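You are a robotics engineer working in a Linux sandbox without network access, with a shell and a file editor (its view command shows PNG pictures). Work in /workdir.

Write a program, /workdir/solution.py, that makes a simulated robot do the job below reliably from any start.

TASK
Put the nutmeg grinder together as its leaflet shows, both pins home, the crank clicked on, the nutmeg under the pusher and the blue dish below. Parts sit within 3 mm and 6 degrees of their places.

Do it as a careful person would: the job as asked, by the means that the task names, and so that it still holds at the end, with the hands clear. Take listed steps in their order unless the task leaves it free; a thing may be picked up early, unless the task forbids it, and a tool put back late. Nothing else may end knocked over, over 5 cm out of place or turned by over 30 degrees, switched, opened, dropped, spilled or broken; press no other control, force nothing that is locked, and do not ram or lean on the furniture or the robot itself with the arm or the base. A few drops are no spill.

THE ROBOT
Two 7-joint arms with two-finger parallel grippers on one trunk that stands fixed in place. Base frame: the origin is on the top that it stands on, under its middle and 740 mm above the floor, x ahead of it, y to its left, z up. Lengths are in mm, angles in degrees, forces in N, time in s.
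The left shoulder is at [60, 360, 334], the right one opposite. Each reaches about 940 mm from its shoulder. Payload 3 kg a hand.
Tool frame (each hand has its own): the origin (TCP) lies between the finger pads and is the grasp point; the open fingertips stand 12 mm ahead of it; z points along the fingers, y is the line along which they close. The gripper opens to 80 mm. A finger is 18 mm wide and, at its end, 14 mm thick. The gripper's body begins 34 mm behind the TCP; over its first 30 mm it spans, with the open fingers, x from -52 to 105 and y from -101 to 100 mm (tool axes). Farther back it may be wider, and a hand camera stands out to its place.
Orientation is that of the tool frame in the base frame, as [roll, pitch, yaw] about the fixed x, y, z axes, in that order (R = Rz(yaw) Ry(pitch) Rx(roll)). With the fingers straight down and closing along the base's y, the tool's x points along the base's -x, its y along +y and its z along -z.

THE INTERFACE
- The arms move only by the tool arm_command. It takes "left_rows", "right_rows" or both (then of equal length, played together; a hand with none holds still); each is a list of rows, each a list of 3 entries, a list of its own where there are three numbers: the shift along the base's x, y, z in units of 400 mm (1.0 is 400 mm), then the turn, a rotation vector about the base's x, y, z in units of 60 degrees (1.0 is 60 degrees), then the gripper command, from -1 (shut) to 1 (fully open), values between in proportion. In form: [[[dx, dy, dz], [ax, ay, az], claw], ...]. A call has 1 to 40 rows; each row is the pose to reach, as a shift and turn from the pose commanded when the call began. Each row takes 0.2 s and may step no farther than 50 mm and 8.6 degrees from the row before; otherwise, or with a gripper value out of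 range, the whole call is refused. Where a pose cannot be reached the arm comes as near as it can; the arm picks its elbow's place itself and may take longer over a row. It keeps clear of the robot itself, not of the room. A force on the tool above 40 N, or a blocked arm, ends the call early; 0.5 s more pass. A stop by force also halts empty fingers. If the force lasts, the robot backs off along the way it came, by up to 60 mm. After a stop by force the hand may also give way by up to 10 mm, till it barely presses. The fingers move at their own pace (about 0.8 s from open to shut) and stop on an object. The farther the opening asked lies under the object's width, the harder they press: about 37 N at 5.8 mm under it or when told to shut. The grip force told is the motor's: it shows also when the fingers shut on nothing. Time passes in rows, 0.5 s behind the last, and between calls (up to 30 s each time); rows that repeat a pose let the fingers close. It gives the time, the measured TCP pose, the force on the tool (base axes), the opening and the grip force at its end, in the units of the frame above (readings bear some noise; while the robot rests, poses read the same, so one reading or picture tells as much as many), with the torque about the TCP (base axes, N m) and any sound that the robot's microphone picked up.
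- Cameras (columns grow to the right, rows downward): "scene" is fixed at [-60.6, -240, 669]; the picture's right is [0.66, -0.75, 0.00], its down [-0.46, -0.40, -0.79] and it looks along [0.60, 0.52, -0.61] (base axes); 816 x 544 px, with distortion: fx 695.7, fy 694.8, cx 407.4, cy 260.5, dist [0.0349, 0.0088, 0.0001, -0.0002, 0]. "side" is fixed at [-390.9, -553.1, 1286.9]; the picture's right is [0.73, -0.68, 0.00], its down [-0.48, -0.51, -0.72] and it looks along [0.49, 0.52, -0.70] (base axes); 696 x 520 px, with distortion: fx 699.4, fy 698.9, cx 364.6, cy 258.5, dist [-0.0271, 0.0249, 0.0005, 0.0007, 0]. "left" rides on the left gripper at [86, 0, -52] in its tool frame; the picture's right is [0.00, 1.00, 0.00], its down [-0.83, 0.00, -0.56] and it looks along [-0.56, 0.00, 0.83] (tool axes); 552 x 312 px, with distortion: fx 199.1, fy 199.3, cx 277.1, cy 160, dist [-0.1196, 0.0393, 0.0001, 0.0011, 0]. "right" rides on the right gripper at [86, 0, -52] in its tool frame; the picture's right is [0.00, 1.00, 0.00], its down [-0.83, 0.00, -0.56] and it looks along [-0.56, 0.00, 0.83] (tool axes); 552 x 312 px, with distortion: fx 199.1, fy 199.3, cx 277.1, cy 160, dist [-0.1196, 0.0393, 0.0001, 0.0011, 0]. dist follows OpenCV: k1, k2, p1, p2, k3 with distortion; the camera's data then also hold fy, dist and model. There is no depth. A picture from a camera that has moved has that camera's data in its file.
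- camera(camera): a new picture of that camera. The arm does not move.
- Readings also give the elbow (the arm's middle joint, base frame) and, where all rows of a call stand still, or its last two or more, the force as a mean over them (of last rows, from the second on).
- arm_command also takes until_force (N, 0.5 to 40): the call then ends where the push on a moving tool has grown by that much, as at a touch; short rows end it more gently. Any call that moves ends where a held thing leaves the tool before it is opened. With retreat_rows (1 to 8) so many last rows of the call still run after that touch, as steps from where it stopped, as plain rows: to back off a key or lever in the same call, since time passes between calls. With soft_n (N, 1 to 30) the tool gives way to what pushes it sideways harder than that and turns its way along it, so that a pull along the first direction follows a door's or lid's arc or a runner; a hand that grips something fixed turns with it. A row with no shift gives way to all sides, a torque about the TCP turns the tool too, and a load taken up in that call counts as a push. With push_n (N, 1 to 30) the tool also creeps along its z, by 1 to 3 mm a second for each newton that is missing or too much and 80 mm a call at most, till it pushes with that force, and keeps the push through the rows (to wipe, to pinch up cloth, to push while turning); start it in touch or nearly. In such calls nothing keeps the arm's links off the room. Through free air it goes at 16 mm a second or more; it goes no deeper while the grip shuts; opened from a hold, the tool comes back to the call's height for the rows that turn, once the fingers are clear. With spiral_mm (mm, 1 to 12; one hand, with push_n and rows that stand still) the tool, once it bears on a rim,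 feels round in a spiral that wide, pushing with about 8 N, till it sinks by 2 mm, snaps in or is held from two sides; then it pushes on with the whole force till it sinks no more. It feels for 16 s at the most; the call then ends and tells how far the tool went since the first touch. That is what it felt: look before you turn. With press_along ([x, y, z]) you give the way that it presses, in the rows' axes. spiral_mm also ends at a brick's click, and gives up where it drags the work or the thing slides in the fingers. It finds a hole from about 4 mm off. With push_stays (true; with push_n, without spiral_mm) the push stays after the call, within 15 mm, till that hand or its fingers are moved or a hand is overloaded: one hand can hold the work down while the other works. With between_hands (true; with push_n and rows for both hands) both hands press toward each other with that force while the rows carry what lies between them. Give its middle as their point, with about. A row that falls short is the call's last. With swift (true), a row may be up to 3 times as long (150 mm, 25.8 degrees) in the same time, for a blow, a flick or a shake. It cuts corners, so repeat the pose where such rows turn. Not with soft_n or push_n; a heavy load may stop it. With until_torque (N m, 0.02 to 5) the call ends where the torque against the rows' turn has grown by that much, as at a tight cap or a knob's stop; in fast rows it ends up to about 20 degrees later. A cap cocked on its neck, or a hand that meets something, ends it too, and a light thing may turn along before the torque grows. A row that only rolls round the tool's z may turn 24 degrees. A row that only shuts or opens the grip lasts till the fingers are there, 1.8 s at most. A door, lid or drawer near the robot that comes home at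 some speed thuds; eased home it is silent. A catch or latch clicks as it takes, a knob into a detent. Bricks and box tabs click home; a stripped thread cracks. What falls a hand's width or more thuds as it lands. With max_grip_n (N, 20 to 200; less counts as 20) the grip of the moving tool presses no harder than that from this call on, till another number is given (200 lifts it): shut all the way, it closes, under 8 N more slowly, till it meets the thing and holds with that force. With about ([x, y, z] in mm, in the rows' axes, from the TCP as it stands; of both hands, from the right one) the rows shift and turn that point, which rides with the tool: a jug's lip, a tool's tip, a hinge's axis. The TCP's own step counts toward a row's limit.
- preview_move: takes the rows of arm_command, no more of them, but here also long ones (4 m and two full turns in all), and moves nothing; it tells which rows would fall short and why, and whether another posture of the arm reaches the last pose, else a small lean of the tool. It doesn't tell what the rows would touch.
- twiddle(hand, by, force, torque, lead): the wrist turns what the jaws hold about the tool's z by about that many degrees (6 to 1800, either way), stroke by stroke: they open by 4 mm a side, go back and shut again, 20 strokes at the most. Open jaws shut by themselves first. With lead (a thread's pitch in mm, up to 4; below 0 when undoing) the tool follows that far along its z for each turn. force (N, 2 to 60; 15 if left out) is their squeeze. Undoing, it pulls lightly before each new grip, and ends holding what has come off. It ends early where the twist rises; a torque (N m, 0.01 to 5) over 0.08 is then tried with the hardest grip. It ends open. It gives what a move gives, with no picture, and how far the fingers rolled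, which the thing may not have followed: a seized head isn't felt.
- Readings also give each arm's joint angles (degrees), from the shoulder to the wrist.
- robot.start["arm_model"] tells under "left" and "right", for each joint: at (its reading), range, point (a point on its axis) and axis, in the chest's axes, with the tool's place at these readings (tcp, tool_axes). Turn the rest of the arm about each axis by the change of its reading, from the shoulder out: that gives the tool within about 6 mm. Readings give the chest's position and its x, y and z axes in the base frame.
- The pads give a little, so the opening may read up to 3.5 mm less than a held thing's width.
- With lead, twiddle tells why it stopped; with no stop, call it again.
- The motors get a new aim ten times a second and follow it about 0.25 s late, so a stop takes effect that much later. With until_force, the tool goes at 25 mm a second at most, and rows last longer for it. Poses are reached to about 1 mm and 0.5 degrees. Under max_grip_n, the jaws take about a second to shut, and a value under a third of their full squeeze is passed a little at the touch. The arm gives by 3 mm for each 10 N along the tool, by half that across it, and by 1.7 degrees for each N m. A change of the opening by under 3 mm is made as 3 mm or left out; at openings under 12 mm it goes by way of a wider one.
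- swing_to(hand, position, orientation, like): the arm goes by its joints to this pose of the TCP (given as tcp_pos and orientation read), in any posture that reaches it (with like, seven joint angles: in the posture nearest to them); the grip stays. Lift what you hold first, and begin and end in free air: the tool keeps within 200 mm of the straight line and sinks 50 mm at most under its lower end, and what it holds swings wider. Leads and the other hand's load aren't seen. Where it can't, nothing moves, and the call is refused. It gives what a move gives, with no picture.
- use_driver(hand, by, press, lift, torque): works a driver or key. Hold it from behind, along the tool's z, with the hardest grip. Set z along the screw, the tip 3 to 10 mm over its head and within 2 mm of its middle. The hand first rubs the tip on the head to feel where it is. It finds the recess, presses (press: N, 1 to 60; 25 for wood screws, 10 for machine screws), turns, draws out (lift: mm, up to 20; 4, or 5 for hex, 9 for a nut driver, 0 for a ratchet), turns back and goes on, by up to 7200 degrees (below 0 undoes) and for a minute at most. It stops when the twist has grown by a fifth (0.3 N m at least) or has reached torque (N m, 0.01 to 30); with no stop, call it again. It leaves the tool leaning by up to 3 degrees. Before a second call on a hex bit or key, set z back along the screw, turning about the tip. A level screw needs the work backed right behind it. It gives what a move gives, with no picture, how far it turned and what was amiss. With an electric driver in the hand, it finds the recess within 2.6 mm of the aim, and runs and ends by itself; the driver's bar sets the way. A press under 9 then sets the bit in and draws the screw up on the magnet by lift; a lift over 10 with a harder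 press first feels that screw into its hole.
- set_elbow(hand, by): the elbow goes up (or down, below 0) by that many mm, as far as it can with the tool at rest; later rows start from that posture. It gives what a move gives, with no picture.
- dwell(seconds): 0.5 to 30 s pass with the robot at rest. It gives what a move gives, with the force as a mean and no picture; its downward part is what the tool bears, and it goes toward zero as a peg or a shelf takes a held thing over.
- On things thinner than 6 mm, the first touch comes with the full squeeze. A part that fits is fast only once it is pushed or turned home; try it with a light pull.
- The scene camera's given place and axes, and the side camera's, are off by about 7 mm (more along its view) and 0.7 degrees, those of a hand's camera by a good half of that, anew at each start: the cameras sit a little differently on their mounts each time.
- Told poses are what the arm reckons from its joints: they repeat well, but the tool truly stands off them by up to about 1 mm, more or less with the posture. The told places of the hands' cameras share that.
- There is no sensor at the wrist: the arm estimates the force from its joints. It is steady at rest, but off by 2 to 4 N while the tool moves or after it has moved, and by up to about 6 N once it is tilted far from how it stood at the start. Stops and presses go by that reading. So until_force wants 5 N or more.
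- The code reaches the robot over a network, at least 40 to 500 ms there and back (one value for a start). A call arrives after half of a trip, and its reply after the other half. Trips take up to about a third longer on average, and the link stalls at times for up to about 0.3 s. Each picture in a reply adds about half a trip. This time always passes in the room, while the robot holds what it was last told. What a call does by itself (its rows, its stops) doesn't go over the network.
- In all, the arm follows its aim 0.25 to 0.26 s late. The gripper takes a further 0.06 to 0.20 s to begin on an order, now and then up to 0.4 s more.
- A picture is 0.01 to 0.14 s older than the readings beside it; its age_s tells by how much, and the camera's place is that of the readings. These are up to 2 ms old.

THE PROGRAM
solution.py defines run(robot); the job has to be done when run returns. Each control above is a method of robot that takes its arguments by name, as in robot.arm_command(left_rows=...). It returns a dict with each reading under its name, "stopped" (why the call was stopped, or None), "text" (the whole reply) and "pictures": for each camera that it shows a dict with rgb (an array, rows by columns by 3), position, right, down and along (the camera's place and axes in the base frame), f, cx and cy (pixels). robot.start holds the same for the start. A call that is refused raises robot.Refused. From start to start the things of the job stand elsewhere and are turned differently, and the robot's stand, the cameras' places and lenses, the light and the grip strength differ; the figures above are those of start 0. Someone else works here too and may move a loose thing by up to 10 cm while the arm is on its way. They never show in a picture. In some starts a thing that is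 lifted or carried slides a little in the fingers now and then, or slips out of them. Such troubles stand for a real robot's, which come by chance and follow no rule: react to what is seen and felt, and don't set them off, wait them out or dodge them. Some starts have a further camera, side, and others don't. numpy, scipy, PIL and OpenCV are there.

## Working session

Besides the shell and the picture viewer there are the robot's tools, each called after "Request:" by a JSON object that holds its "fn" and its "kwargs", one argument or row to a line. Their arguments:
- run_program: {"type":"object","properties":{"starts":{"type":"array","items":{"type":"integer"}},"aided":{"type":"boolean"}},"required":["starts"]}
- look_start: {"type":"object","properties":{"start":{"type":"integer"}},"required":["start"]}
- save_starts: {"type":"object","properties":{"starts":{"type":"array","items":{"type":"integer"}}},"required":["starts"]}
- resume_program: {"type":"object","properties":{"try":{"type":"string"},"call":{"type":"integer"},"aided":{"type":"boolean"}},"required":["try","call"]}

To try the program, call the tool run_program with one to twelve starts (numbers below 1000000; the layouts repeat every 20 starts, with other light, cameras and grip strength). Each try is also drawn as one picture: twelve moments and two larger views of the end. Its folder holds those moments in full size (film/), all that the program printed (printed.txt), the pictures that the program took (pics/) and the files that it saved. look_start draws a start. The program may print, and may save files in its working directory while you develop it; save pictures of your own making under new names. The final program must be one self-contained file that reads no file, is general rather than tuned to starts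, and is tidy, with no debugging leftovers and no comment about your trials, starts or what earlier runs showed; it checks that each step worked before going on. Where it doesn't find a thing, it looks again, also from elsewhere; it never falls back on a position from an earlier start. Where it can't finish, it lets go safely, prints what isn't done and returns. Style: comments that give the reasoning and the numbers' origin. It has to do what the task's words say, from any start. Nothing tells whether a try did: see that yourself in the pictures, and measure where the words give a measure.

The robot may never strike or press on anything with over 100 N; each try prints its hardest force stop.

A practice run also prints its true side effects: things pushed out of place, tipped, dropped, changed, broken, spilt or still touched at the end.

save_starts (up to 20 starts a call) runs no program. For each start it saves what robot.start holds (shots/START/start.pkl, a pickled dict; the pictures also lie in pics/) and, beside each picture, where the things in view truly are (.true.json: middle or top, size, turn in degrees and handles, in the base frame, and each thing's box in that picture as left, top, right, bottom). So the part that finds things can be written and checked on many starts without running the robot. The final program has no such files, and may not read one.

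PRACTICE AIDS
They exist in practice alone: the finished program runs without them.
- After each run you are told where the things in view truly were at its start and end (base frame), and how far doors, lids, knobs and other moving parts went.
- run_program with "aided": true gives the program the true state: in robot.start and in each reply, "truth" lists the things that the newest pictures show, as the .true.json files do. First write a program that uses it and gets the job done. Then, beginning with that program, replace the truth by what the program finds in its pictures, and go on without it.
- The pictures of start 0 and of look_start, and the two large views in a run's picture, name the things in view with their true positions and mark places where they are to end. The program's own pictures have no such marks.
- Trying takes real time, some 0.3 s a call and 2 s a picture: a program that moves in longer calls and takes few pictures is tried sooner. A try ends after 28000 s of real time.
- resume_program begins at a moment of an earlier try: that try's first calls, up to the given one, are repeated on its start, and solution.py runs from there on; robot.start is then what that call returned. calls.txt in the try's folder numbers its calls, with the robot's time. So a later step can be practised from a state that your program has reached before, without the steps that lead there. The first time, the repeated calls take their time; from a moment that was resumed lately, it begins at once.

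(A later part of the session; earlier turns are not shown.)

```bash
cd /workdir; cat src/i_job.py
```

```text
# ---------------------------------------------------------------------------
# The job
# ---------------------------------------------------------------------------

# The table lies in front of the left arm. From 350 mm up, these six camera places (x, y, the hand's
# heading) show all of it twice or more; the differing headings bring out how the camera sits on its hand.
SURVEY = ((250, 170, -20), (440, 150, -90), (620, 170, -170), (620, 350, -180), (440, 350, -110), (260, 360, 0))
TABLE = ((100, -30), (800, 700))
PARKING = {"left": TR(520, 390, 480) @ lean(90, 0), "right": TR(460, -260, 320) @ DOWN}
NEAR = 2.0      # mm before a hole's mouth at which a part is lined up
# Where the mouth is tried if a part lands on its rim; the fits leave about half a mm a side.
PECKS = [(0, 0)] + [(r * np.cos(a), r * np.sin(a)) for r, first in ((0.9, 0), (1.7, 0.5))
                    for a in first + np.pi / 3 * np.array([0, 3, 1, 4, 2, 5])]


class Job:
    def __init__(self, robot):
        self.robot, self.reply = robot, robot.start
        self.places = {}            # the pose of each thing, as last seen
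        self.built = ["base"]       # the parts that are on the grinder
        self.lost = set()           # things that are no longer where they were last seen
        self.arms = self.left, self.right = [Arm(self, hand, PARKING[hand]) for hand in ("left", "right")]
        self.left.other, self.right.other = self.right, self.left

    def call(self, control, **arguments):
        reply = getattr(self.robot, control)(**arguments)
        if "left_tcp_pos" in reply:     # a picture comes without readings
            self.reply = reply
        dbg_call(self, control, arguments, reply)
        return reply

    # Looking ---------------------------------------------------------------

    def survey(self, aside=0):
        """Pictures of the whole table; `aside` gives other places to look from."""
        self.right.park()
        views = []
        for x, y, heading in SURVEY:
            for height in (350, 400, 450):
                T = lean(heading + 20 * aside, 34)
                T[:3, 3] = np.array([x + 40 * aside, y - 30 * abs(aside), height]) - (T @ CAMERA)[:3, 3]
                if self.left.can_be_at(T):
                    self.left.travel(T, 80)
                    views.append(self.left.look())
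                    break
        return views

    def look_at(self, arm, point, heading, slope, reach):
        T = plan_view(arm, self.places, point, heading, slope, reach)
        if T is None:
            return []
        arm.travel(T)
        return [arm.look()]

    def calibrate(self, views, reaches):
        """Fits all known things and the cameras' mounts to each other."""
        bodies = {name: resting(name, T, 3, 3) for name, T in self.places.items() if name != "leaflet"}
        for mount in {view.mount for view in views}:
            mount.forget()
        fit(list(bodies.values()), views, reaches, learn=True)
        self.places.update({name: body.T for name, body in bodies.items()})
        dbg("cal", [a.mount.fix.round(2) for a in self.arms], {n: round(float(b.score), 2) for n, b in bodies.items()})

    def find_everything(self):
        # The left hand may start over the leaflet, so it first draws back toward the table's front.
        self.right.park()
        self.left.move(shifted(self.left.T, [0, -60, max(0, 310 - self.left.T[2, 3])]))
        views = []
        for aside in (0, 1, -1):
            views += self.survey(aside)
            # Things of a clear colour are found though the camera is unsure; they tell how it sits.
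            for names, slack in ((("base", "dish", "chute"), 3.5), (LYING, 1.5)):
                slices = Slices(views, *TABLE, slack)
                for name in names:
                    T = self.places[name] if name in self.places else find(name, slices, self.places, aside != 0)
                    if T is not None:
                        self.places[name] = T
                if self.places:
                    self.calibrate(views, (6, 3))
            missing = [name for name in LYING if name not in self.places]
            if not missing:
                break
        else:
            raise Trouble("not found: " + ", ".join(missing))
        self.places["rest"] = rest_under(self.places)
        self.calibrate(views, (3,))
        # Close, slanting pictures tell a camera's shift from its turn; the right camera is measured here too.
        base = self.places["base"][:3, 3] + UP * 20
        for heading in (60, 170):
            views += self.look_at(self.left, base, heading, 55, 170)
        self.calibrate(views, (3,))
        self.left.park()
        for point, heading, slope, reach in ((base - [0, 90, 0], 0, 90, 300), (base, 40, 55, 190), (base, 130, 60, 190)):
            views += self.look_at(self.right, point, heading, slope, reach)
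            self.calibrate(views, (12, 6, 3) if reach == 300 else (6, 3))

    def see_grinder(self, views, reach=4):
        """Corrects the place of the grinder as a whole; tells whether it was seen there."""
        base = self.places["base"]
        body = Body([(name, inv(base) @ self.places[name]) for name in self.built], base, (2, 2, 0, 0, 0, 1.5))
        fit([body], views, (reach, 2), others(self.places, *self.built))
        dbg("  grinder", body.move.round(1), round(body.score, 2), body.points)
        if body.score > 0.3:
            for name in self.built:
                self.places[name] = body.T @ inv(base) @ self.places[name]
        dbg_seen(self, 'base')
        return body.score > 0.3 or body.points < 40

    def see_part(self, name, views, mm, degrees, along=0.0, carries=True):
        """Corrects the pose of a part on the grinder, where the joints' play lets it lean, and of those that
        it carries. `along` is how far it may be from its seat on the way in. Tells how well it was seen."""
        T, way = self.places[name], self.way_in(name)
        middle = pose(apply(T, SHAPES[name].tri.mean((0, 1))), self.places["base"][:3, :3])
        sigma = np.maximum([mm, mm, 0.4], np.abs(way @ middle[:3, :3]) * along)
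        body = Body([(name, EYE4)], T, (*sigma, degrees, degrees, degrees), axes=inv(T) @ middle)
        fit([body], views, (2 * max(mm, along) + 1, 2), others(self.places, name))
        dbg("  part", name, body.move.round(1), round(body.score, 2), body.points)
        if body.score > 0.28:
            moved = [name]
            for other in self.built[1:]:
                if carries and SEATS[other].taker in moved:
                    moved.append(other)
            for other in moved:
                self.places[other] = body.T @ inv(T) @ self.places[other]
        dbg_seen(self, name)
        return body.score if body.points > 20 else None

    def way_in(self, name):
        return self.places[SEATS[name].taker][:3, :3] @ SEATS[name].way

    def see_load(self, arm, view):
        """Corrects how the part lies in the fingers. The hand's own camera hardly tells how far away it is,
        so each fit starts from the pose in which it was taken, and leaves that only where it has slid."""
        arm.check_load()

        def tried(swing, sigma, reaches):
            T = RY(swing) @ arm.taken
            body = Body([(arm.load, EYE4)], T, sigma, inv(T), held=True)
            fit([body], [view], reaches, others(self.places, arm.load))
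            return body

        firm = tried(0, (0.5, 0.3, 0.5, 0.5, 0.4, 0.5), (4, 2))
        loose = max((tried(swing, (3, 0.3, 3, 1, 4, 1), (12, 4)) for swing in (0, 10, -10, 20, -20)), key=lambda body: body.score)
        dbg("  load", arm.load, firm.move.round(1), round(firm.score, 2), firm.points, "loose", untwist(loose.T @ inv(arm.taken)).round(1), round(loose.score, 2), arm.width)
        arm.grip = firm.T
        if firm.score < 0.3 and loose.score > firm.score + 0.15:
            arm.grip = arm.taken = loose.T
            dbg("  SLID")
        self.places[arm.load] = arm.T @ arm.grip
        dbg_held(arm)

    # Handling --------------------------------------------------------------

    def take(self, plan):
        name, arm = plan.name, plan.arm
        dbg("take", name, arm.hand, round(plan.margin, 1), plan.goal.short, fmt(plan.lying @ plan.grasp), "->", fmt(plan.goal.pose @ plan.grasp))
        arm.other.park()
        arm.travel(plan.lying @ plan.grasp @ TR(0, 0, -BACK), min(plan.width + GAPE, 80))
        view = arm.look()
        body = resting(name, plan.lying, 3, 4)
        fit([body], [view], (14, 5, 2), others(self.places, name))
        dbg("  before", body.move.round(1), round(body.score, 2), body.points)
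        if body.score < 0.3 or gap(body.T, plan.lying)[0] > 6:
            raise Trouble(f"the {name} is not where it was")
        self.places[name] = body.T
        T = body.T @ plan.grasp
        # The fingers come down 3 mm beside the crank's arm, and only then move up to it.
        above = shifted(T, -3 * body.T[:3, 2] * (name == "crank")) @ TR(0, 0, -BACK)
        arm.settle(above)
        if arm.push(T[:3, 2], BACK - 3, 12, 4):
            arm.move(above, 10)
            raise Trouble(f"the fingers met something on their way to the {name}")
        arm.settle(T)
        arm.fingers(0)
        dbg("  grip", arm.width, arm.force().round(1))
        if not -5 < arm.width - plan.width < 3:
            arm.fingers(min(plan.width + GAPE, 80))
            arm.move(above, 10)
            raise Trouble(f"the fingers did not get the {name}")
        arm.load, arm.held_width = name, arm.width
        arm.grip = arm.taken = inv(arm.T) @ body.T
        arm.move(shifted(arm.T, UP * LIFT), 5)
        self.see_load(arm, arm.look())

    def let_go(self, arm):
        self.places[arm.load] = arm.T @ arm.grip
        arm.load = None
        arm.fingers(arm.held_width + SLACKEN)
        arm.move(arm.T @ TR(0, 0, -BACK), 8)

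    def set_down(self, arm, T):
        """Puts the part in the hand on the table at T."""
        name = arm.load
        arm.travel(shifted(T @ inv(arm.grip), UP * 17))
        self.see_load(arm, arm.look())
        arm.move(shifted(T @ inv(arm.grip), UP * 4), 5)
        arm.settle(shifted(T @ inv(arm.grip), UP * 4))
        # The base weighs 16 N, and the table should have taken most of that before the fingers open.
        arm.push(-UP, 14 if name == "base" else 7, 14 if name == "base" else 6, 1)
        dbg("  down", fmt(arm.T @ arm.grip), arm.force().round(1))
        self.let_go(arm)
        body = resting(name, T, 3, 4)
        fit([body], [arm.look()], (6, 2), others(self.places, name))
        dbg("  stands", body.move.round(1), round(body.score, 2))
        if body.score < 0.3:
            raise Trouble(f"the {name} is not where it was set down")
        self.places[name] = body.T

    def shift(self, plan):
        self.take(plan)
        self.set_down(plan.arm, plan.goal.pose)

    def line_up(self, plan, before):
        """Holds the part `before` mm short of where it is to be let go, by a picture that shows both it and
        what takes it, so that the errors of arm and camera drop out. Gives the tool's pose at that goal."""
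        name, arm, taker = plan.name, plan.arm, SEATS[plan.name].taker
        for _ in range(3):
            view = arm.look()
            self.see_load(arm, view)
            if not self.see_grinder([view]):
                raise Trouble("the grinder is not where it was")
            if taker != "base":
                self.see_part(taker, [view], 0.8, 0.7)
            way = self.way_in(name)
            T = shifted(self.places[taker] @ plan.goal.seat @ inv(arm.grip), -way * plan.goal.short)
            off = gap(arm.T @ arm.grip, shifted(T, -way * before) @ arm.grip)
            if not arm.can_be_at(T, load=False):
                raise Trouble(f"the {name} has slid too far in the fingers")
            arm.settle(shifted(T, -way * before))
            if off[0] < 2 and off[1] < 1.5:
                break
        return T

    def insert(self, plan):
        """Brings the part in the hand into its seat, as far as the plan says."""
        name, arm, goal = plan.name, plan.arm, plan.goal
        arm.travel(shifted(goal.pose @ inv(arm.grip), entry(goal)))
        self.line_up(plan, goal.length + 8)
        if name == "crank":
            self.back_up(plan)
        T = self.line_up(plan, goal.length + NEAR + 1)
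        way = self.way_in(name)
        sides = unit(np.cross(way, [0.3, 0.3, 1] if abs(way[2]) < 0.5 else self.places["base"][:3, 1]))
        sides = np.array([sides, np.cross(way, sides)])

        def left_to_go():
            return (T[:3, 3] - arm.T[:3, 3]) @ way

        # Parts that stand in their seats are pressed on it. Where one only has to be far enough in, a
        # push must stay under the 9 N that tip the grinder.
        beyond = 0 if goal.short or name == "crank" else 3
        start = goal.length + NEAR
        for k, peck in enumerate(PECKS):
            arm.settle(shifted(T, peck @ sides - way * start))
            touched = arm.push(way, start + beyond, 8 if way[2] < -0.5 else 6)
            dbg("  peck", k, touched, round(left_to_go(), 1), (sides @ (arm.T[:3, 3] - T[:3, 3])).round(1), arm.force().round(1))
            if left_to_go() < (4.5 if name == "crank" else 2.5):
                return
            start = min(left_to_go() + 3, goal.length + NEAR)
            arm.rows([shifted(arm.T, -way * (start - left_to_go()))] * 2)
            if k % 4 == 0 and start > goal.length - 3:
                T = self.line_up(plan, start)
        arm.move(shifted(T, -way * (goal.length + 12)), 4)
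        raise Trouble(f"the {name} does not go in")

    def push_home(self, name, short):
        """Pushes a pin or the drum the last of its way with the fingertips."""
        margin, T, opening, arm = max(((*plan_push(arm, name, self.places, short, arm.other.parked), arm)
                                       for arm in self.arms), key=lambda plan: plan[0] + 6 * (plan[3] is self.left))
        if margin <= 0:
            raise Trouble(f"no hand has room to push the {name} home")
        way = self.way_in(name)
        arm.other.park()
        arm.travel(shifted(T, -way * (short + 25)), opening)
        arm.move(shifted(T, -way * (short + 6)), 5)
        arm.settle(shifted(T, -way * (short + 6)))
        # The tower gives way by up to 6 mm before it pushes back, so the push goes on past the seat, in
        # steps with the force read at rest.
        free = None
        for _ in range(int(short + 15)):
            self.call("arm_command", **arm.step(way))
            free = arm.force() @ way if free is None else free
            dbg("  push", round((arm.T[:3, 3] - T[:3, 3]) @ way, 1), round(free - arm.force() @ way, 1))
            if free - arm.force() @ way > 6:
                break
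        self.call("arm_command", **arm.step(-way * 4))
        arm.move(shifted(T, -way * (short + 25)), 4)
        self.places[name] = self.places[SEATS[name].taker] @ SEATS[name].pose
        return arm

    def back_up(self, plan):
        """Sets the other hand's fingertips 2 mm before the drum's rim, since the crank would push it out."""
        helper, way = plan.arm.other, self.way_in("drum")
        margin, T, opening = plan_backstop(plan, self.places)
        if margin <= 0:
            raise Trouble("no hand has room to hold the drum in")
        helper.travel(shifted(T, -way * 25), opening)
        helper.move(shifted(T, -way * 2), 4)
        helper.settle(shifted(T, -way * 2))

    def click(self, arm):
        """Both hands close in till the crank snaps on, which takes 14 to 18 N."""
        helper, way = arm.other, self.way_in("crank")
        free, clicked, pressed = arm.force() @ way, False, 0
        for _ in range(16):
            reply = self.call("arm_command", **arm.step(way), **helper.step(-way))
            clicked, pressed = "snap" in reply["text"] or "click" in reply["text"], free - arm.force() @ way
            dbg("  click", clicked, round(pressed, 1), round(helper.force() @ way, 1), fmt(inv(self.places["housing"]) @ arm.T @ arm.grip))
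            if clicked or pressed > 27 or reply["stopped"]:
                break
        # The arms give by up to 3 mm for 10 N; that is taken back before anything lets go.
        ease = 0.2 * max(pressed, 0) + 0.5
        self.call("arm_command", **arm.step(-way * ease), **helper.step(way * ease))
        helper.move(shifted(helper.T, way * 25), 4)
        return clicked

    def misfit(self, name):
        """How far a part is from its seat: in mm, and in degrees other than about a round part's axis."""
        seat = self.places[SEATS[name].taker] @ (HANGING if name == "crank" else SEATS[name].pose)
        T = self.places[name]
        slant = np.degrees(np.arccos(np.clip(seat[:3, 2] @ T[:3, 2], -1, 1)))
        return gap(seat, T)[0], slant if name in ("drum", "crank", "dish", "nutmeg") else gap(seat, T)[1]

    def do_step(self, name):
        plan = plan_step(self.arms, name, self.places)
        if plan is None:
            raise Trouble(f"no hand can bring the {name} to its seat")
        arm, seat = plan.arm, SEATS[name]
        self.take(plan)
        self.insert(plan)
        if name == "crank" and not self.click(arm):
            raise Trouble("the crank did not click")
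        self.let_go(arm)
        self.built.append(name)
        self.places[name] = self.places[seat.taker] @ (HANGING if name == "crank" else seat.pose)
        if kind(name) in ("pin", "drum"):
            self.places[name] = shifted(self.places[name], -self.way_in(name) * plan.goal.short)
            self.see_tower([arm.look()], name, 3)
            arm = self.push_home(name, plan.goal.short + 2)
        self.see_tower([arm.look()], name, 2)
        dbg("done", name, np.round(self.misfit(name), 1), self.reply["time"])

    def see_tower(self, views, name, along):
        self.see_grinder(views)
        for part in ("column", "housing"):
            if part in self.built and part != name:
                self.see_part(part, views, 1.5, 1.2)
        return self.see_part(name, views, 1.2, 1.5, along)

    def make_room(self):
        """Turns the base to face the hands, and moves parts that could not be reached when their turn comes."""
        plan = plan_base(self.arms, self.places)
        if plan:
            self.shift(plan)
        for name in SEATS:
            if lack(self.arms, [name], self.places) >= UNDOABLE:
                plan = plan_help(self.arms, name, self.places, list(SEATS))
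                if plan:
                    self.shift(plan)

    def work(self):
        self.find_everything()
        dbg_truth(self)
        self.make_room()
        for name in SEATS:
            self.do_step(name)
        for arm in self.arms:
            arm.park()


def run(robot):
    job = Job(robot)
    try:
        job.work()
    except Trouble as trouble:
        print("Not finished:", trouble)
    finally:
        dbg_end(job)
```

```bash
cd /workdir; cat dev/t9.py dev/why.py dev/dbg.py dev/aid.py dev/build.py dev/res.py dev/d.sh dev/lg.py; ls runs
```

```text
from t5 import *
import time,types
def world(s):
    P=truth_places([t for t in pickle.load(open(C[s][0]+'/truth.pkl','rb')) if t['centre'][0]>100]);P['housing']=P['housing']@TR(2,0,0)
    st=pickle.load(open(f'/workdir/shots/{s}/start.pkl','rb'));job=types.SimpleNamespace(robot=types.SimpleNamespace(start=st),reply=st,places=P)
    L,R=Arm(job,'left',PARKING['left']),Arm(job,'right',PARKING['right']);L.other,R.other=R,L
    return P,L,R
def desc(p):
    if not p:return 'NONE'
    T=p.goal.pose@p.grasp;t=np.degrees(np.arccos(-T[2,2].clip(-1,1)))
    return "R"*(p.arm.hand=="right")+f"{p.margin:.0f}/t{t:.0f}"+(f"/s{p.goal.short}" if p.goal.cost and p.goal.short else'')
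def sim(s,P,L,R):
    t=time.time();A=(L,R);S=plan_site(A,P);o=[f'{s} {time.time()-t:.0f}s base {P["base"][:2,3].round()} {yaw_of(P["base"]):.0f}']
    def fix(doable,site,tag):
        for _ in range(5):
            if doable(P):return True
            t=time.time();p=plan_aside(A,doable,P,list(SEATS),site);o.append(f'[{tag}: {p and p.name} {desc(p)} {p and p.goal.pose[:2,3].round()} {time.time()-t:.0f}s]')
            if not p:return False
            P[p.name]=p.goal.pose
    if S is not None and fix(lambda P:plan_shift(A,'base',S,P),S,'base'):
        o.append(f'-> {S[:2,3].round()} {yaw_of(S):.0f} {desc(plan_shift(A,"base",S,P))}');P['base']=S
    for n in SEATS:fix(lambda P:lack(A,[n],P)<UNDOABLE,P['base'],n)
    for n in SEATS:
        st=built_up_to(n,P);p=plan_step(A,n,st);o.append(n[:4]+' '+desc(p))
    print(' '.join(o),flush=True)
if __name__=='__main__':
  for s in map(int,sys.argv[1:]):sim(s,*world(s))
from t9 import *
import collections
def cause(arm,Ts,width,P,name):
    """least margin and its cause for each choice; Ts list of stacks"""
    n=len(Ts[0]);out=[(99,'')]*n
    def upd(v,c):
        for i in range(n):
            if v[i]<out[i][0]:out[i]=(v[i],c if isinstance(c,str) else c[i])
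    for s,T in enumerate(Ts):
        q,room=arm.chain.solve(T);lim=np.minimum(q-arm.chain.limits[:,0],arm.chain.limits[:,1]-q)
        upd(room-JOINT_ROOM,['noIK' if r<=-99 else f'q{l.argmin()+1}' if l.min()<=r+1e-6 else 'qx' for r,l in zip(room,lim)])
        ok=room>0;H=placed(T,HAND);F=placed(T,finger_balls(width));LK=arm.links(q)
        groups={k:solids_of({k:v}) for k,v in P.items() if k!=name};groups['other']=arm.other.as_solids(arm.other.parked);groups['table']=[]
        if 'leaflet' in groups:groups['wall']=groups['leaflet'][1:];groups['leaflet']=groups['leaflet'][:1]
        for k,S in groups.items():
            tb=k=='table';upd(distance(H,S,table=tb),'H-'+k);upd(4*distance(F,S,table=tb),'F-'+k);upd(np.where(ok,distance(LK,S,table=tb),99),'L-'+k)
        upd(distance(H,arm.pedestals(),table=False),'H-ped')
    return out
def why(arm,name,P,top=4):
    tab=[g for g in GRASPS[kind(name)] if distance(placed(g[0][None],HAND),SHAPES[name].solids,table=False)[0]>0];G=np.array([g[0] for g in tab]);w=max(g[1] for g in tab)
    al=P[name]@np.array(ALIKE.get(kind(name),[EYE4]));T=(al[:,None]@G).reshape(-1,4,4)
    pick=cause(arm,[T,T@TR(0,0,-BACK),TR(0,0,LIFT)@T],min(w+GAPE,80),P,name);pick=[(m,c) if S[2,2]<-.2 else(-99,'up') for (m,c),S in zip(pick,T)]
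    bp=[max(pick[j::len(G)]) for j in range(len(G))]
    put=[max(x) for x in zip(*[cause(arm,[g.pose@G,pose(entry(g))@g.pose@G,g.pose@G@TR(0,0,-BACK)],w+SLACKEN,P,name) for g in goals_for(name,P)])]
    t=lambda j:round(np.degrees(np.arccos(-(P[name]@G[j])[2,2].clip(-1,1))))
    f=lambda x:f'{x[0]:.0f} {x[1]}'
    print(' ',arm.hand,name,P[name][:2,3].round(),'pick:',[(j,t(j),f(bp[j])) for j in sorted(range(len(G)),key=lambda j:-bp[j][0])[:top]])
    print('      put:',[(j,t(j),f(put[j])) for j in sorted(range(len(G)),key=lambda j:-put[j][0])[:top]])
    print('      both:',[(j,t(j),f(bp[j]),f(put[j])) for j in sorted(range(len(G)),key=lambda j:-min(bp[j][0],put[j][0]))[:top]])
if __name__=='__main__':
  for a in sys.argv[1:]:
    s,name=a.split(':')[:2];P,L,R=world(int(s));print(a,'base',P['base'][:2,3].round(),round(yaw_of(P['base'])),'leaflet',P['leaflet'][:2,3].round())
    if a.count(':')>1:x,y,t=map(float,a.split(':')[2].split(','));P['base']=TR(x,y,0)@RZ(t)
    P=built_up_to(name,P)
    for arm in(L,R):
        why(arm,name,P,3)
        if name=='crank':
            print('      pushes',len(plan_pushes(arm.other,'drum',P,0)))
import pickle,time as _time,traceback as _tb,copy as _copy
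STATES={}
LOG=[];TRUTH={};LAST=[''];OUT=[None]
def dbg(*a):
    if OUT[0] is None:OUT[0]=open('dbg.txt','w')
    print(*a,flush=True,file=OUT[0])
    if not str(a[0]).startswith(' '):LAST[0]=' '.join(map(str,a[:2]))
def dbg_call(j,control,args,r):
    j.calls=getattr(j,'calls',0)+1
    STATES[j.calls]=_copy.deepcopy(dict(job={k:v for k,v in vars(j).items() if k not in('robot','reply','arms','left','right')},
        arms=[{k:(vars(v) if k=='mount' else v) for k,v in vars(a).items() if k not in('job','robot','chain','other')} for a in j.arms],q=[a.read('joint angles') for a in j.arms]))
    if r.get('stopped') and 'until_force' not in args:dbg('   stop:',control,r['stopped'])
    for l in r['text'].split('\n'):
        if 'heard' in l or 'short' in l:dbg('   #',j.calls,l[:200])
def dbg_look(a,r):
    TRUTH['now']=r.get('truth')
    p=r['pictures'][a.hand];LOG.append((f"{getattr(a.job,'calls',0)} {LAST[0]}",{k:p[k] for k in('position','right','down','along','f','fy','cx','cy','dist','rgb')},a.T,a.width,dict(a.job.places),a.load,a.grip,a.mount.fix.copy()));dbg(f'  [look {len(LOG)-1} call {a.job.calls} t {a.job.reply["time"]:.0f}]')
def dbg_truth(j):
    dbg('found',{n:(T[:2,3].round().tolist(),round(yaw_of(T))) for n,T in j.places.items()})
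def dbg_end(j):
    pickle.dump(LOG,open('log.pkl','wb'));pickle.dump(STATES,open('states.pkl','wb'));dbg('cpu',round(_time.process_time()))
MID={'pin':(0,0,13.5),'column':(0,0,40),'housing':(-2,0,46.5),'drum':(0,0,44),'chute':(0,0,21),'nutmeg':(0,0,11),'pusher':(0,0,30),'dish':(0,0,12),'base':(0,0,20),'crank':(28,0,-2)}
def true_mid(name,near):
    key={'drum':'grating','base':'iron'}.get(kind(name),kind(name))
    c=[np.array(t['centre'],float) for t in (TRUTH.get('now') or []) if key in t['name']]
    return min(c,key=lambda p:np.linalg.norm(p-near)) if c else None
def dbg_held(a):
    mine=apply(a.T@a.grip,MID[kind(a.load)]);t=true_mid(a.load,mine)
    if t is not None:dbg('     truth-mine',(t-mine).round(1),'truth in tool',apply(inv(a.T),t).round(1))
def dbg_seen(j,name):
    mine=apply(j.places[name],MID[kind(name)]);t=true_mid(name,mine)
    if t is not None:dbg('     truth-mine',name,(t-mine).round(1))
def truth_places(things):
    out={};pins=[]
    for t in things:
        c=np.array(t['centre']);n=t['name'];y=t['yaw']
        if 'pin' in n:pins.append(TR(*c)@RZ(y)@RX(-90)@TR(0,0,-13.5))
        elif 'grating' in n:out['drum']=TR(*c)@RZ(y-20)@RY(90)@TR(0,0,-44)
        elif 'crank' in n:out['crank']=TR(*c)@RZ(y+180)@RX(90)@TR(-28,0,2)
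        elif 'leaflet' in n:out['leaflet']=TR(c[0],c[1],0)@RZ(y)@TR(0,-96.5,0)
        else:
            for k in('base','column','housing','chute','pusher','dish','nutmeg','rest'):
                if k in n:out[k]=TR(c[0],c[1],0)@RZ(y)
    for k,T in zip(('pin1','pin2'),sorted(pins,key=lambda T:T[0,3])):out[k]=T
    return out
def fmt(T):
    return f"{np.round(T[:3,3],1).tolist()} {np.round(Rotation.from_matrix(T[:3,:3]).as_euler('xyz',degrees=True),1).tolist()}"
def overlay(v,things,z=2):
    im=cv2.resize(v.rgb[:,:,::-1],None,fx=z,fy=z,interpolation=cv2.INTER_CUBIC)
    for i,(sh,T) in enumerate(things):
        P,uv,n=v.outline(sh,T,[t for j,t in enumerate(things) if j!=i])
        for u in (uv+.5)*z-.5:cv2.circle(im,(int(round(u[0])),int(round(u[1]))),1 if z>1 else 0,(0,255,0),-1)
    return im
import sys,glob,os,re
os.chdir('/workdir')
s=''.join(open(p).read() for p in sorted(glob.glob('src/*.py')))
clean=re.sub(r"(?m)^ *dbg\w*\(.*\n","",s).replace("    finally:\n","")
open('dev/core.py','w').write(clean)
if os.environ.get('FINAL'):open('solution.py','w').write(clean)
else:open('solution.py','w').write(s+''.join('\n\n'+open(e).read() for e in ['dev/aid.py','dev/dbg.py']+sys.argv[1:]))
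# python3 dev/res.py RUN_START CALL  -> dev/state.py with resumed(robot)
import sys,pickle,glob,os,numpy as np
r,s=sys.argv[1].split('_');n=int(sys.argv[2]);d=f'/workdir/runs/{int(r):03d}_start{s}'
st=pickle.load(open(f'/workdir/shots/{int(s)%20}/start.pkl','rb'))
if os.path.exists(d+'/states.pkl'):
    S=pickle.load(open(d+'/states.pkl','rb'));x=S.get(n+1,S[n])
    for a,b in zip(x['arms'],S[n]['arms']):a['opening']=b['opening']
    x['job']['calls']=n
else:
    L=[l for l in pickle.load(open(d+'/log.pkl','rb')) if int(l[0].split()[0])<=n];tag,pic,tool,w,places,ld,grip,fix=L[-1]
    W=np.diag(1/np.array([.2,.2,.3,.06,.06,.06])**2);fx=sorted({tuple(l[7]) for l in L[12:]},key=lambda f:f!=tuple(fix));hand=sys.argv[3]
    arms=[dict(mount=dict(fix=np.array(f),kept=np.array(f),weight=W)) for f in fx];arms[0].update(load=ld,grip=grip,taken=grip,held_width=w,opening=0.)
    x=dict(job=dict(places=places,calls=n),arms=arms if hand=='left' else arms[::-1])
x['model']=st['arm_model']
open('/workdir/dev/state.py','w').write(f"""STATE=pickle.loads(bytes.fromhex('{pickle.dumps(x).hex()}'))
def resumed(robot):
    robot.start.setdefault('arm_model',STATE['model']);robot.start.setdefault('chest position',[0,0,334])
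    j=Job(robot);vars(j).update(STATE['job'])
    for a,b in zip(j.arms,STATE['arms']):
        b=dict(b);vars(a.mount).update(b.pop('mount'));vars(a).update(b)
    return j
""")
#!/bin/bash
# dev/d.sh RUN_START [from-pattern] [to-pattern]: short log, or the full one between patterns
f=runs/$(printf %03d $((10#${1%_*})))_start${1#*_}/dbg.txt
if [ -z "$2" ]; then grep -v '^cal\|push \|\[look\|  load\|  grinder\|  part\|truth-mine\|^found\|  before\|  grip' $f | cut -c1-170; else sed -n "/$2/,/${3:-^cpu}/p" $f | grep -v '  push ' | cut -c1-170; fi
import sys;sys.path.insert(0,'/workdir/dev')
from core import *
exec(open('/workdir/dev/aid.py').read())
import pickle,glob
def load(run):
    r=str(run).split('_');d=glob.glob(f'/workdir/runs/{int(r[0]):03d}_'+('start'+r[1] if r[1:] else '*'))[0];out=[]
    for tag,pic,tool,w,places,ld,grip,fix in pickle.load(open(d+'/log.pkl','rb')):
        m=Mount(4,.5);m.fix=fix;v=View(pic,m,tool,w);P=dict(places)
        if ld:P[ld]=tool@grip
        out.append((tag,v,P))
    return out
if __name__=='__main__':
    L=load(sys.argv[1])
    if len(sys.argv)<3:print([(i,l[0][:20]) for i,l in enumerate(L)])
    else:
        z=float(sys.argv[3]) if len(sys.argv)>3 else 1.4
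        ims=[]
        for i in map(int,sys.argv[2].split(',')):
            tag,v,P=L[i];im=overlay(v,[(SHAPES[k],T) for k,T in P.items()],2) if len(sys.argv)<5 else cv2.resize(v.rgb[:,:,::-1],None,fx=2,fy=2,interpolation=cv2.INTER_CUBIC)
            im=cv2.resize(im[:,150:-150],None,fx=z/2,fy=z/2,interpolation=cv2.INTER_AREA);cv2.putText(im,f'{i} {tag}',(5,20),0,.6,(255,0,255),2);ims.append(im)
        n=3 if z<1.6 else 2
        while len(ims)%n and len(ims)>n:ims.append(ims[0]*0)
        cv2.imwrite('/workdir/pics/a.png',np.vstack([np.hstack(ims[k:k+n]) for k in range(0,len(ims),n)]))
002_start0
003_start15
004_start12
005_start0
006_start0
007_start2
008_start2
009_start0
010_start0
011_start0
012_start0
013_start0
014_start0
015_start0
016_start0
017_start0
018_start0
019_start0
020_start0
021_start0
022_start0
023_start1
023_start11
024_start0
024_start2
024_start3
024_start4
024_start5
024_start6
024_start7
024_start8
024_start9
025_start10
025_start12
025_start13
025_start14
025_start15
025_start16
025_start17
025_start18
025_start19
026_start18
027_start18
028_start4
029_start4
030_start0
030_start2
030_start4
031_start0
031_start1
031_start2
031_start4
031_start5
031_start7
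032_start5
033_start2
033_start4
033_start5
034_start5
035_start5
036_start5
037_start2
038_start2
039_start2
```

View /workdir/start0/pics/000_scene.png

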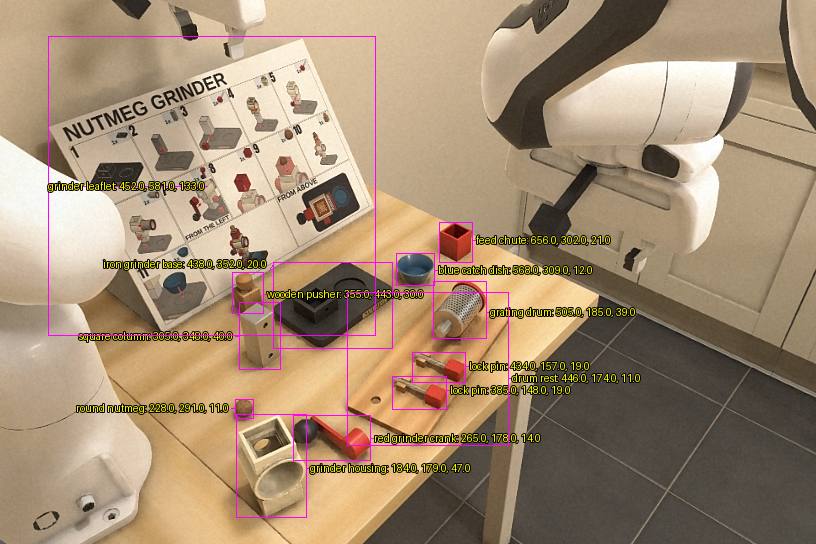

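```bash
cd /workdir; dev/d.sh 036_5; cat dev/e.py; ls runs/036_start5 runs/036_start5/film | head -40
```

```text
take crank right 7.3 0 [238.2, 255.5, 17.5] [-180.0, -5.0, -0.9] -> [336.7, 400.9, 128.7] [-179.7, -4.7, 17.0]
  peck 0 False 0.1 [-0.4  0.2] [-1.1 -1.1  1.4]
    T [('ousing', [409.0, 364.0, 119.0], 17.0), ('g drum', [410.0, 364.0, 124.0], -48.0), (' crank', [352.0, 375.0, 124.0], -73.0)]
[-1.2  0.9  0.1] [ 1.2 -0.4 -0.2] [-0.03  0.02 -0.05] [-52.2, 0.2, 52.6] [90.2, 0.2, 89.5] [0.1 0.1 0.1]
[-1.8  0.9  0.2] [3.3 0.2 0.4] [-0.07  0.03 -0.12] [-52.3, 1.2, 52.2] [90.2, 0.3, 89.4] [-0.6 -0.2  0.4]
[-4.8  1.2 -0.8] [ 6.1 -0.7 -0.5] [-0.05  0.01 -0.3 ] [-52.3, 1.6, 52.1] [90.3, 0.3, 89.2] [-1.1  0.   0.7]
[-5.6  2.1 -1.2] [ 6.7 -1.1 -2.5] [-0.04  0.07 -0.35] [-52.5, 1.6, 52.1] [90.4, 0.2, 89.2] [-1.5  0.2  0.8]
    T [('ousing', [409.0, 364.0, 119.0], 17.0), ('g drum', [409.0, 364.0, 124.0], -79.0), (' crank', [351.0, 376.0, 124.0], -74.0)]
[-8.   1.5 -2. ] [ 7.6 -0.4  0.2] [ 0.02  0.   -0.43] [-52.2, 2.2, 52.3] [90.5, 0.2, 89.0] [-2.1  0.7  0.7]
   # 384 heard: snap
[-10.4   2.   -1.6] [ 8.7 -0.  -0.1] [-0.05  0.11 -0.3 ] [-51.6, 2.0, 52.1] [90.5, 0.2, 88.9] [-2.4 -0.1  0.8]
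    T [('ousing', [409.0, 364.0, 119.0], 17.0), ('g drum', [408.0, 363.0, 124.0], -93.0), (' crank', [351.0, 376.0, 124.0], -75.0)]
done crank [0.8 0.2] 567.5
take chute left 4.8 0 [325.4, 322.2, 32.0] [180.0, -55.0, 75.1] -> [411.9, 363.2, 185.1] [-179.6, -54.6, -73.9]
cpu 5
def run(robot):
    j=Job(robot);j.places={'leaflet':TR(452,464,0),'housing':TR(173,231,0)};L,R=j.arms
    R.travel(R.parking);L.move(shifted(L.T,[0,-60,40]));L.travel(L.parking)
    rng=np.random.default_rng(1);out=[]
    def rnd(a,c,s,z):
        while 1:
            p=c+rng.normal(size=3)*s;p[2]=max(p[2],z)
            T=pose(p)@lean(rng.uniform(0,360),rng.uniform(0,45))@RZ(rng.uniform(0,360));q,room=a.chain.solve(T)
            if room[0]>3 and a.hand_clearance(T[None],30,[])[0]>0:return T,q[0]
    def balls(a,q):
        t=a.chain.frames(q)[3];return np.vstack([a.links(q),placed(t,HAND),placed(t,finger_balls(30))])
    try:
      for A in(R,L):
        B=A.other;B.park();n=0
        while n<14:
            T,q=rnd(A,np.array([350,300,140]),[80,50,5],135)
            if not A.can_be_at(T) or A.clearance(q[None],80,solids_of(j.places))[0]<20:continue
            try:A.travel(T,30)
            except Trouble as e:dbg(e);continue
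            n+=1;m=0;qa=A.read('joint angles');BA=balls(A,qa);B.opening=30
            for _ in range(400):
                S,qb=rnd(B,T[:3,3]+[40,0,0],[80,60,30],100);BB=balls(B,qb)
                d=(np.linalg.norm(BA[:,None,:3]-BB[None,:,:3],axis=2)-BA[:,None,3]-BB[None,:,3]).min()
                if d>60:continue
                qs=np.linspace(B.read('joint angles'),qb,41)[1:]
                try:t=robot.preview_move(**B.as_rows(list(B.chain.frames(qs)[3])))['text']
                except robot.Refused as e:t='REFUSED '+str(e)
                out.append((A.hand,qa,qs,t));m+=1
                if m==30:break
        A.park()
    finally:pickle.dump(out,open('prev.pkl','wb'))
runs/036_start5:
calls.txt
dbg.txt
film
film.png
log.pkl
pics
printed.txt
solution.py
states.pkl

runs/036_start5/film:
00_0s.png
01_23s.png
02_61s.png
03_85s.png
04_124s.png
05_156s.png
06_194s.png
07_245s.png
08_310s.png
09_384s.png
10_475s.png
11_568s.png
```

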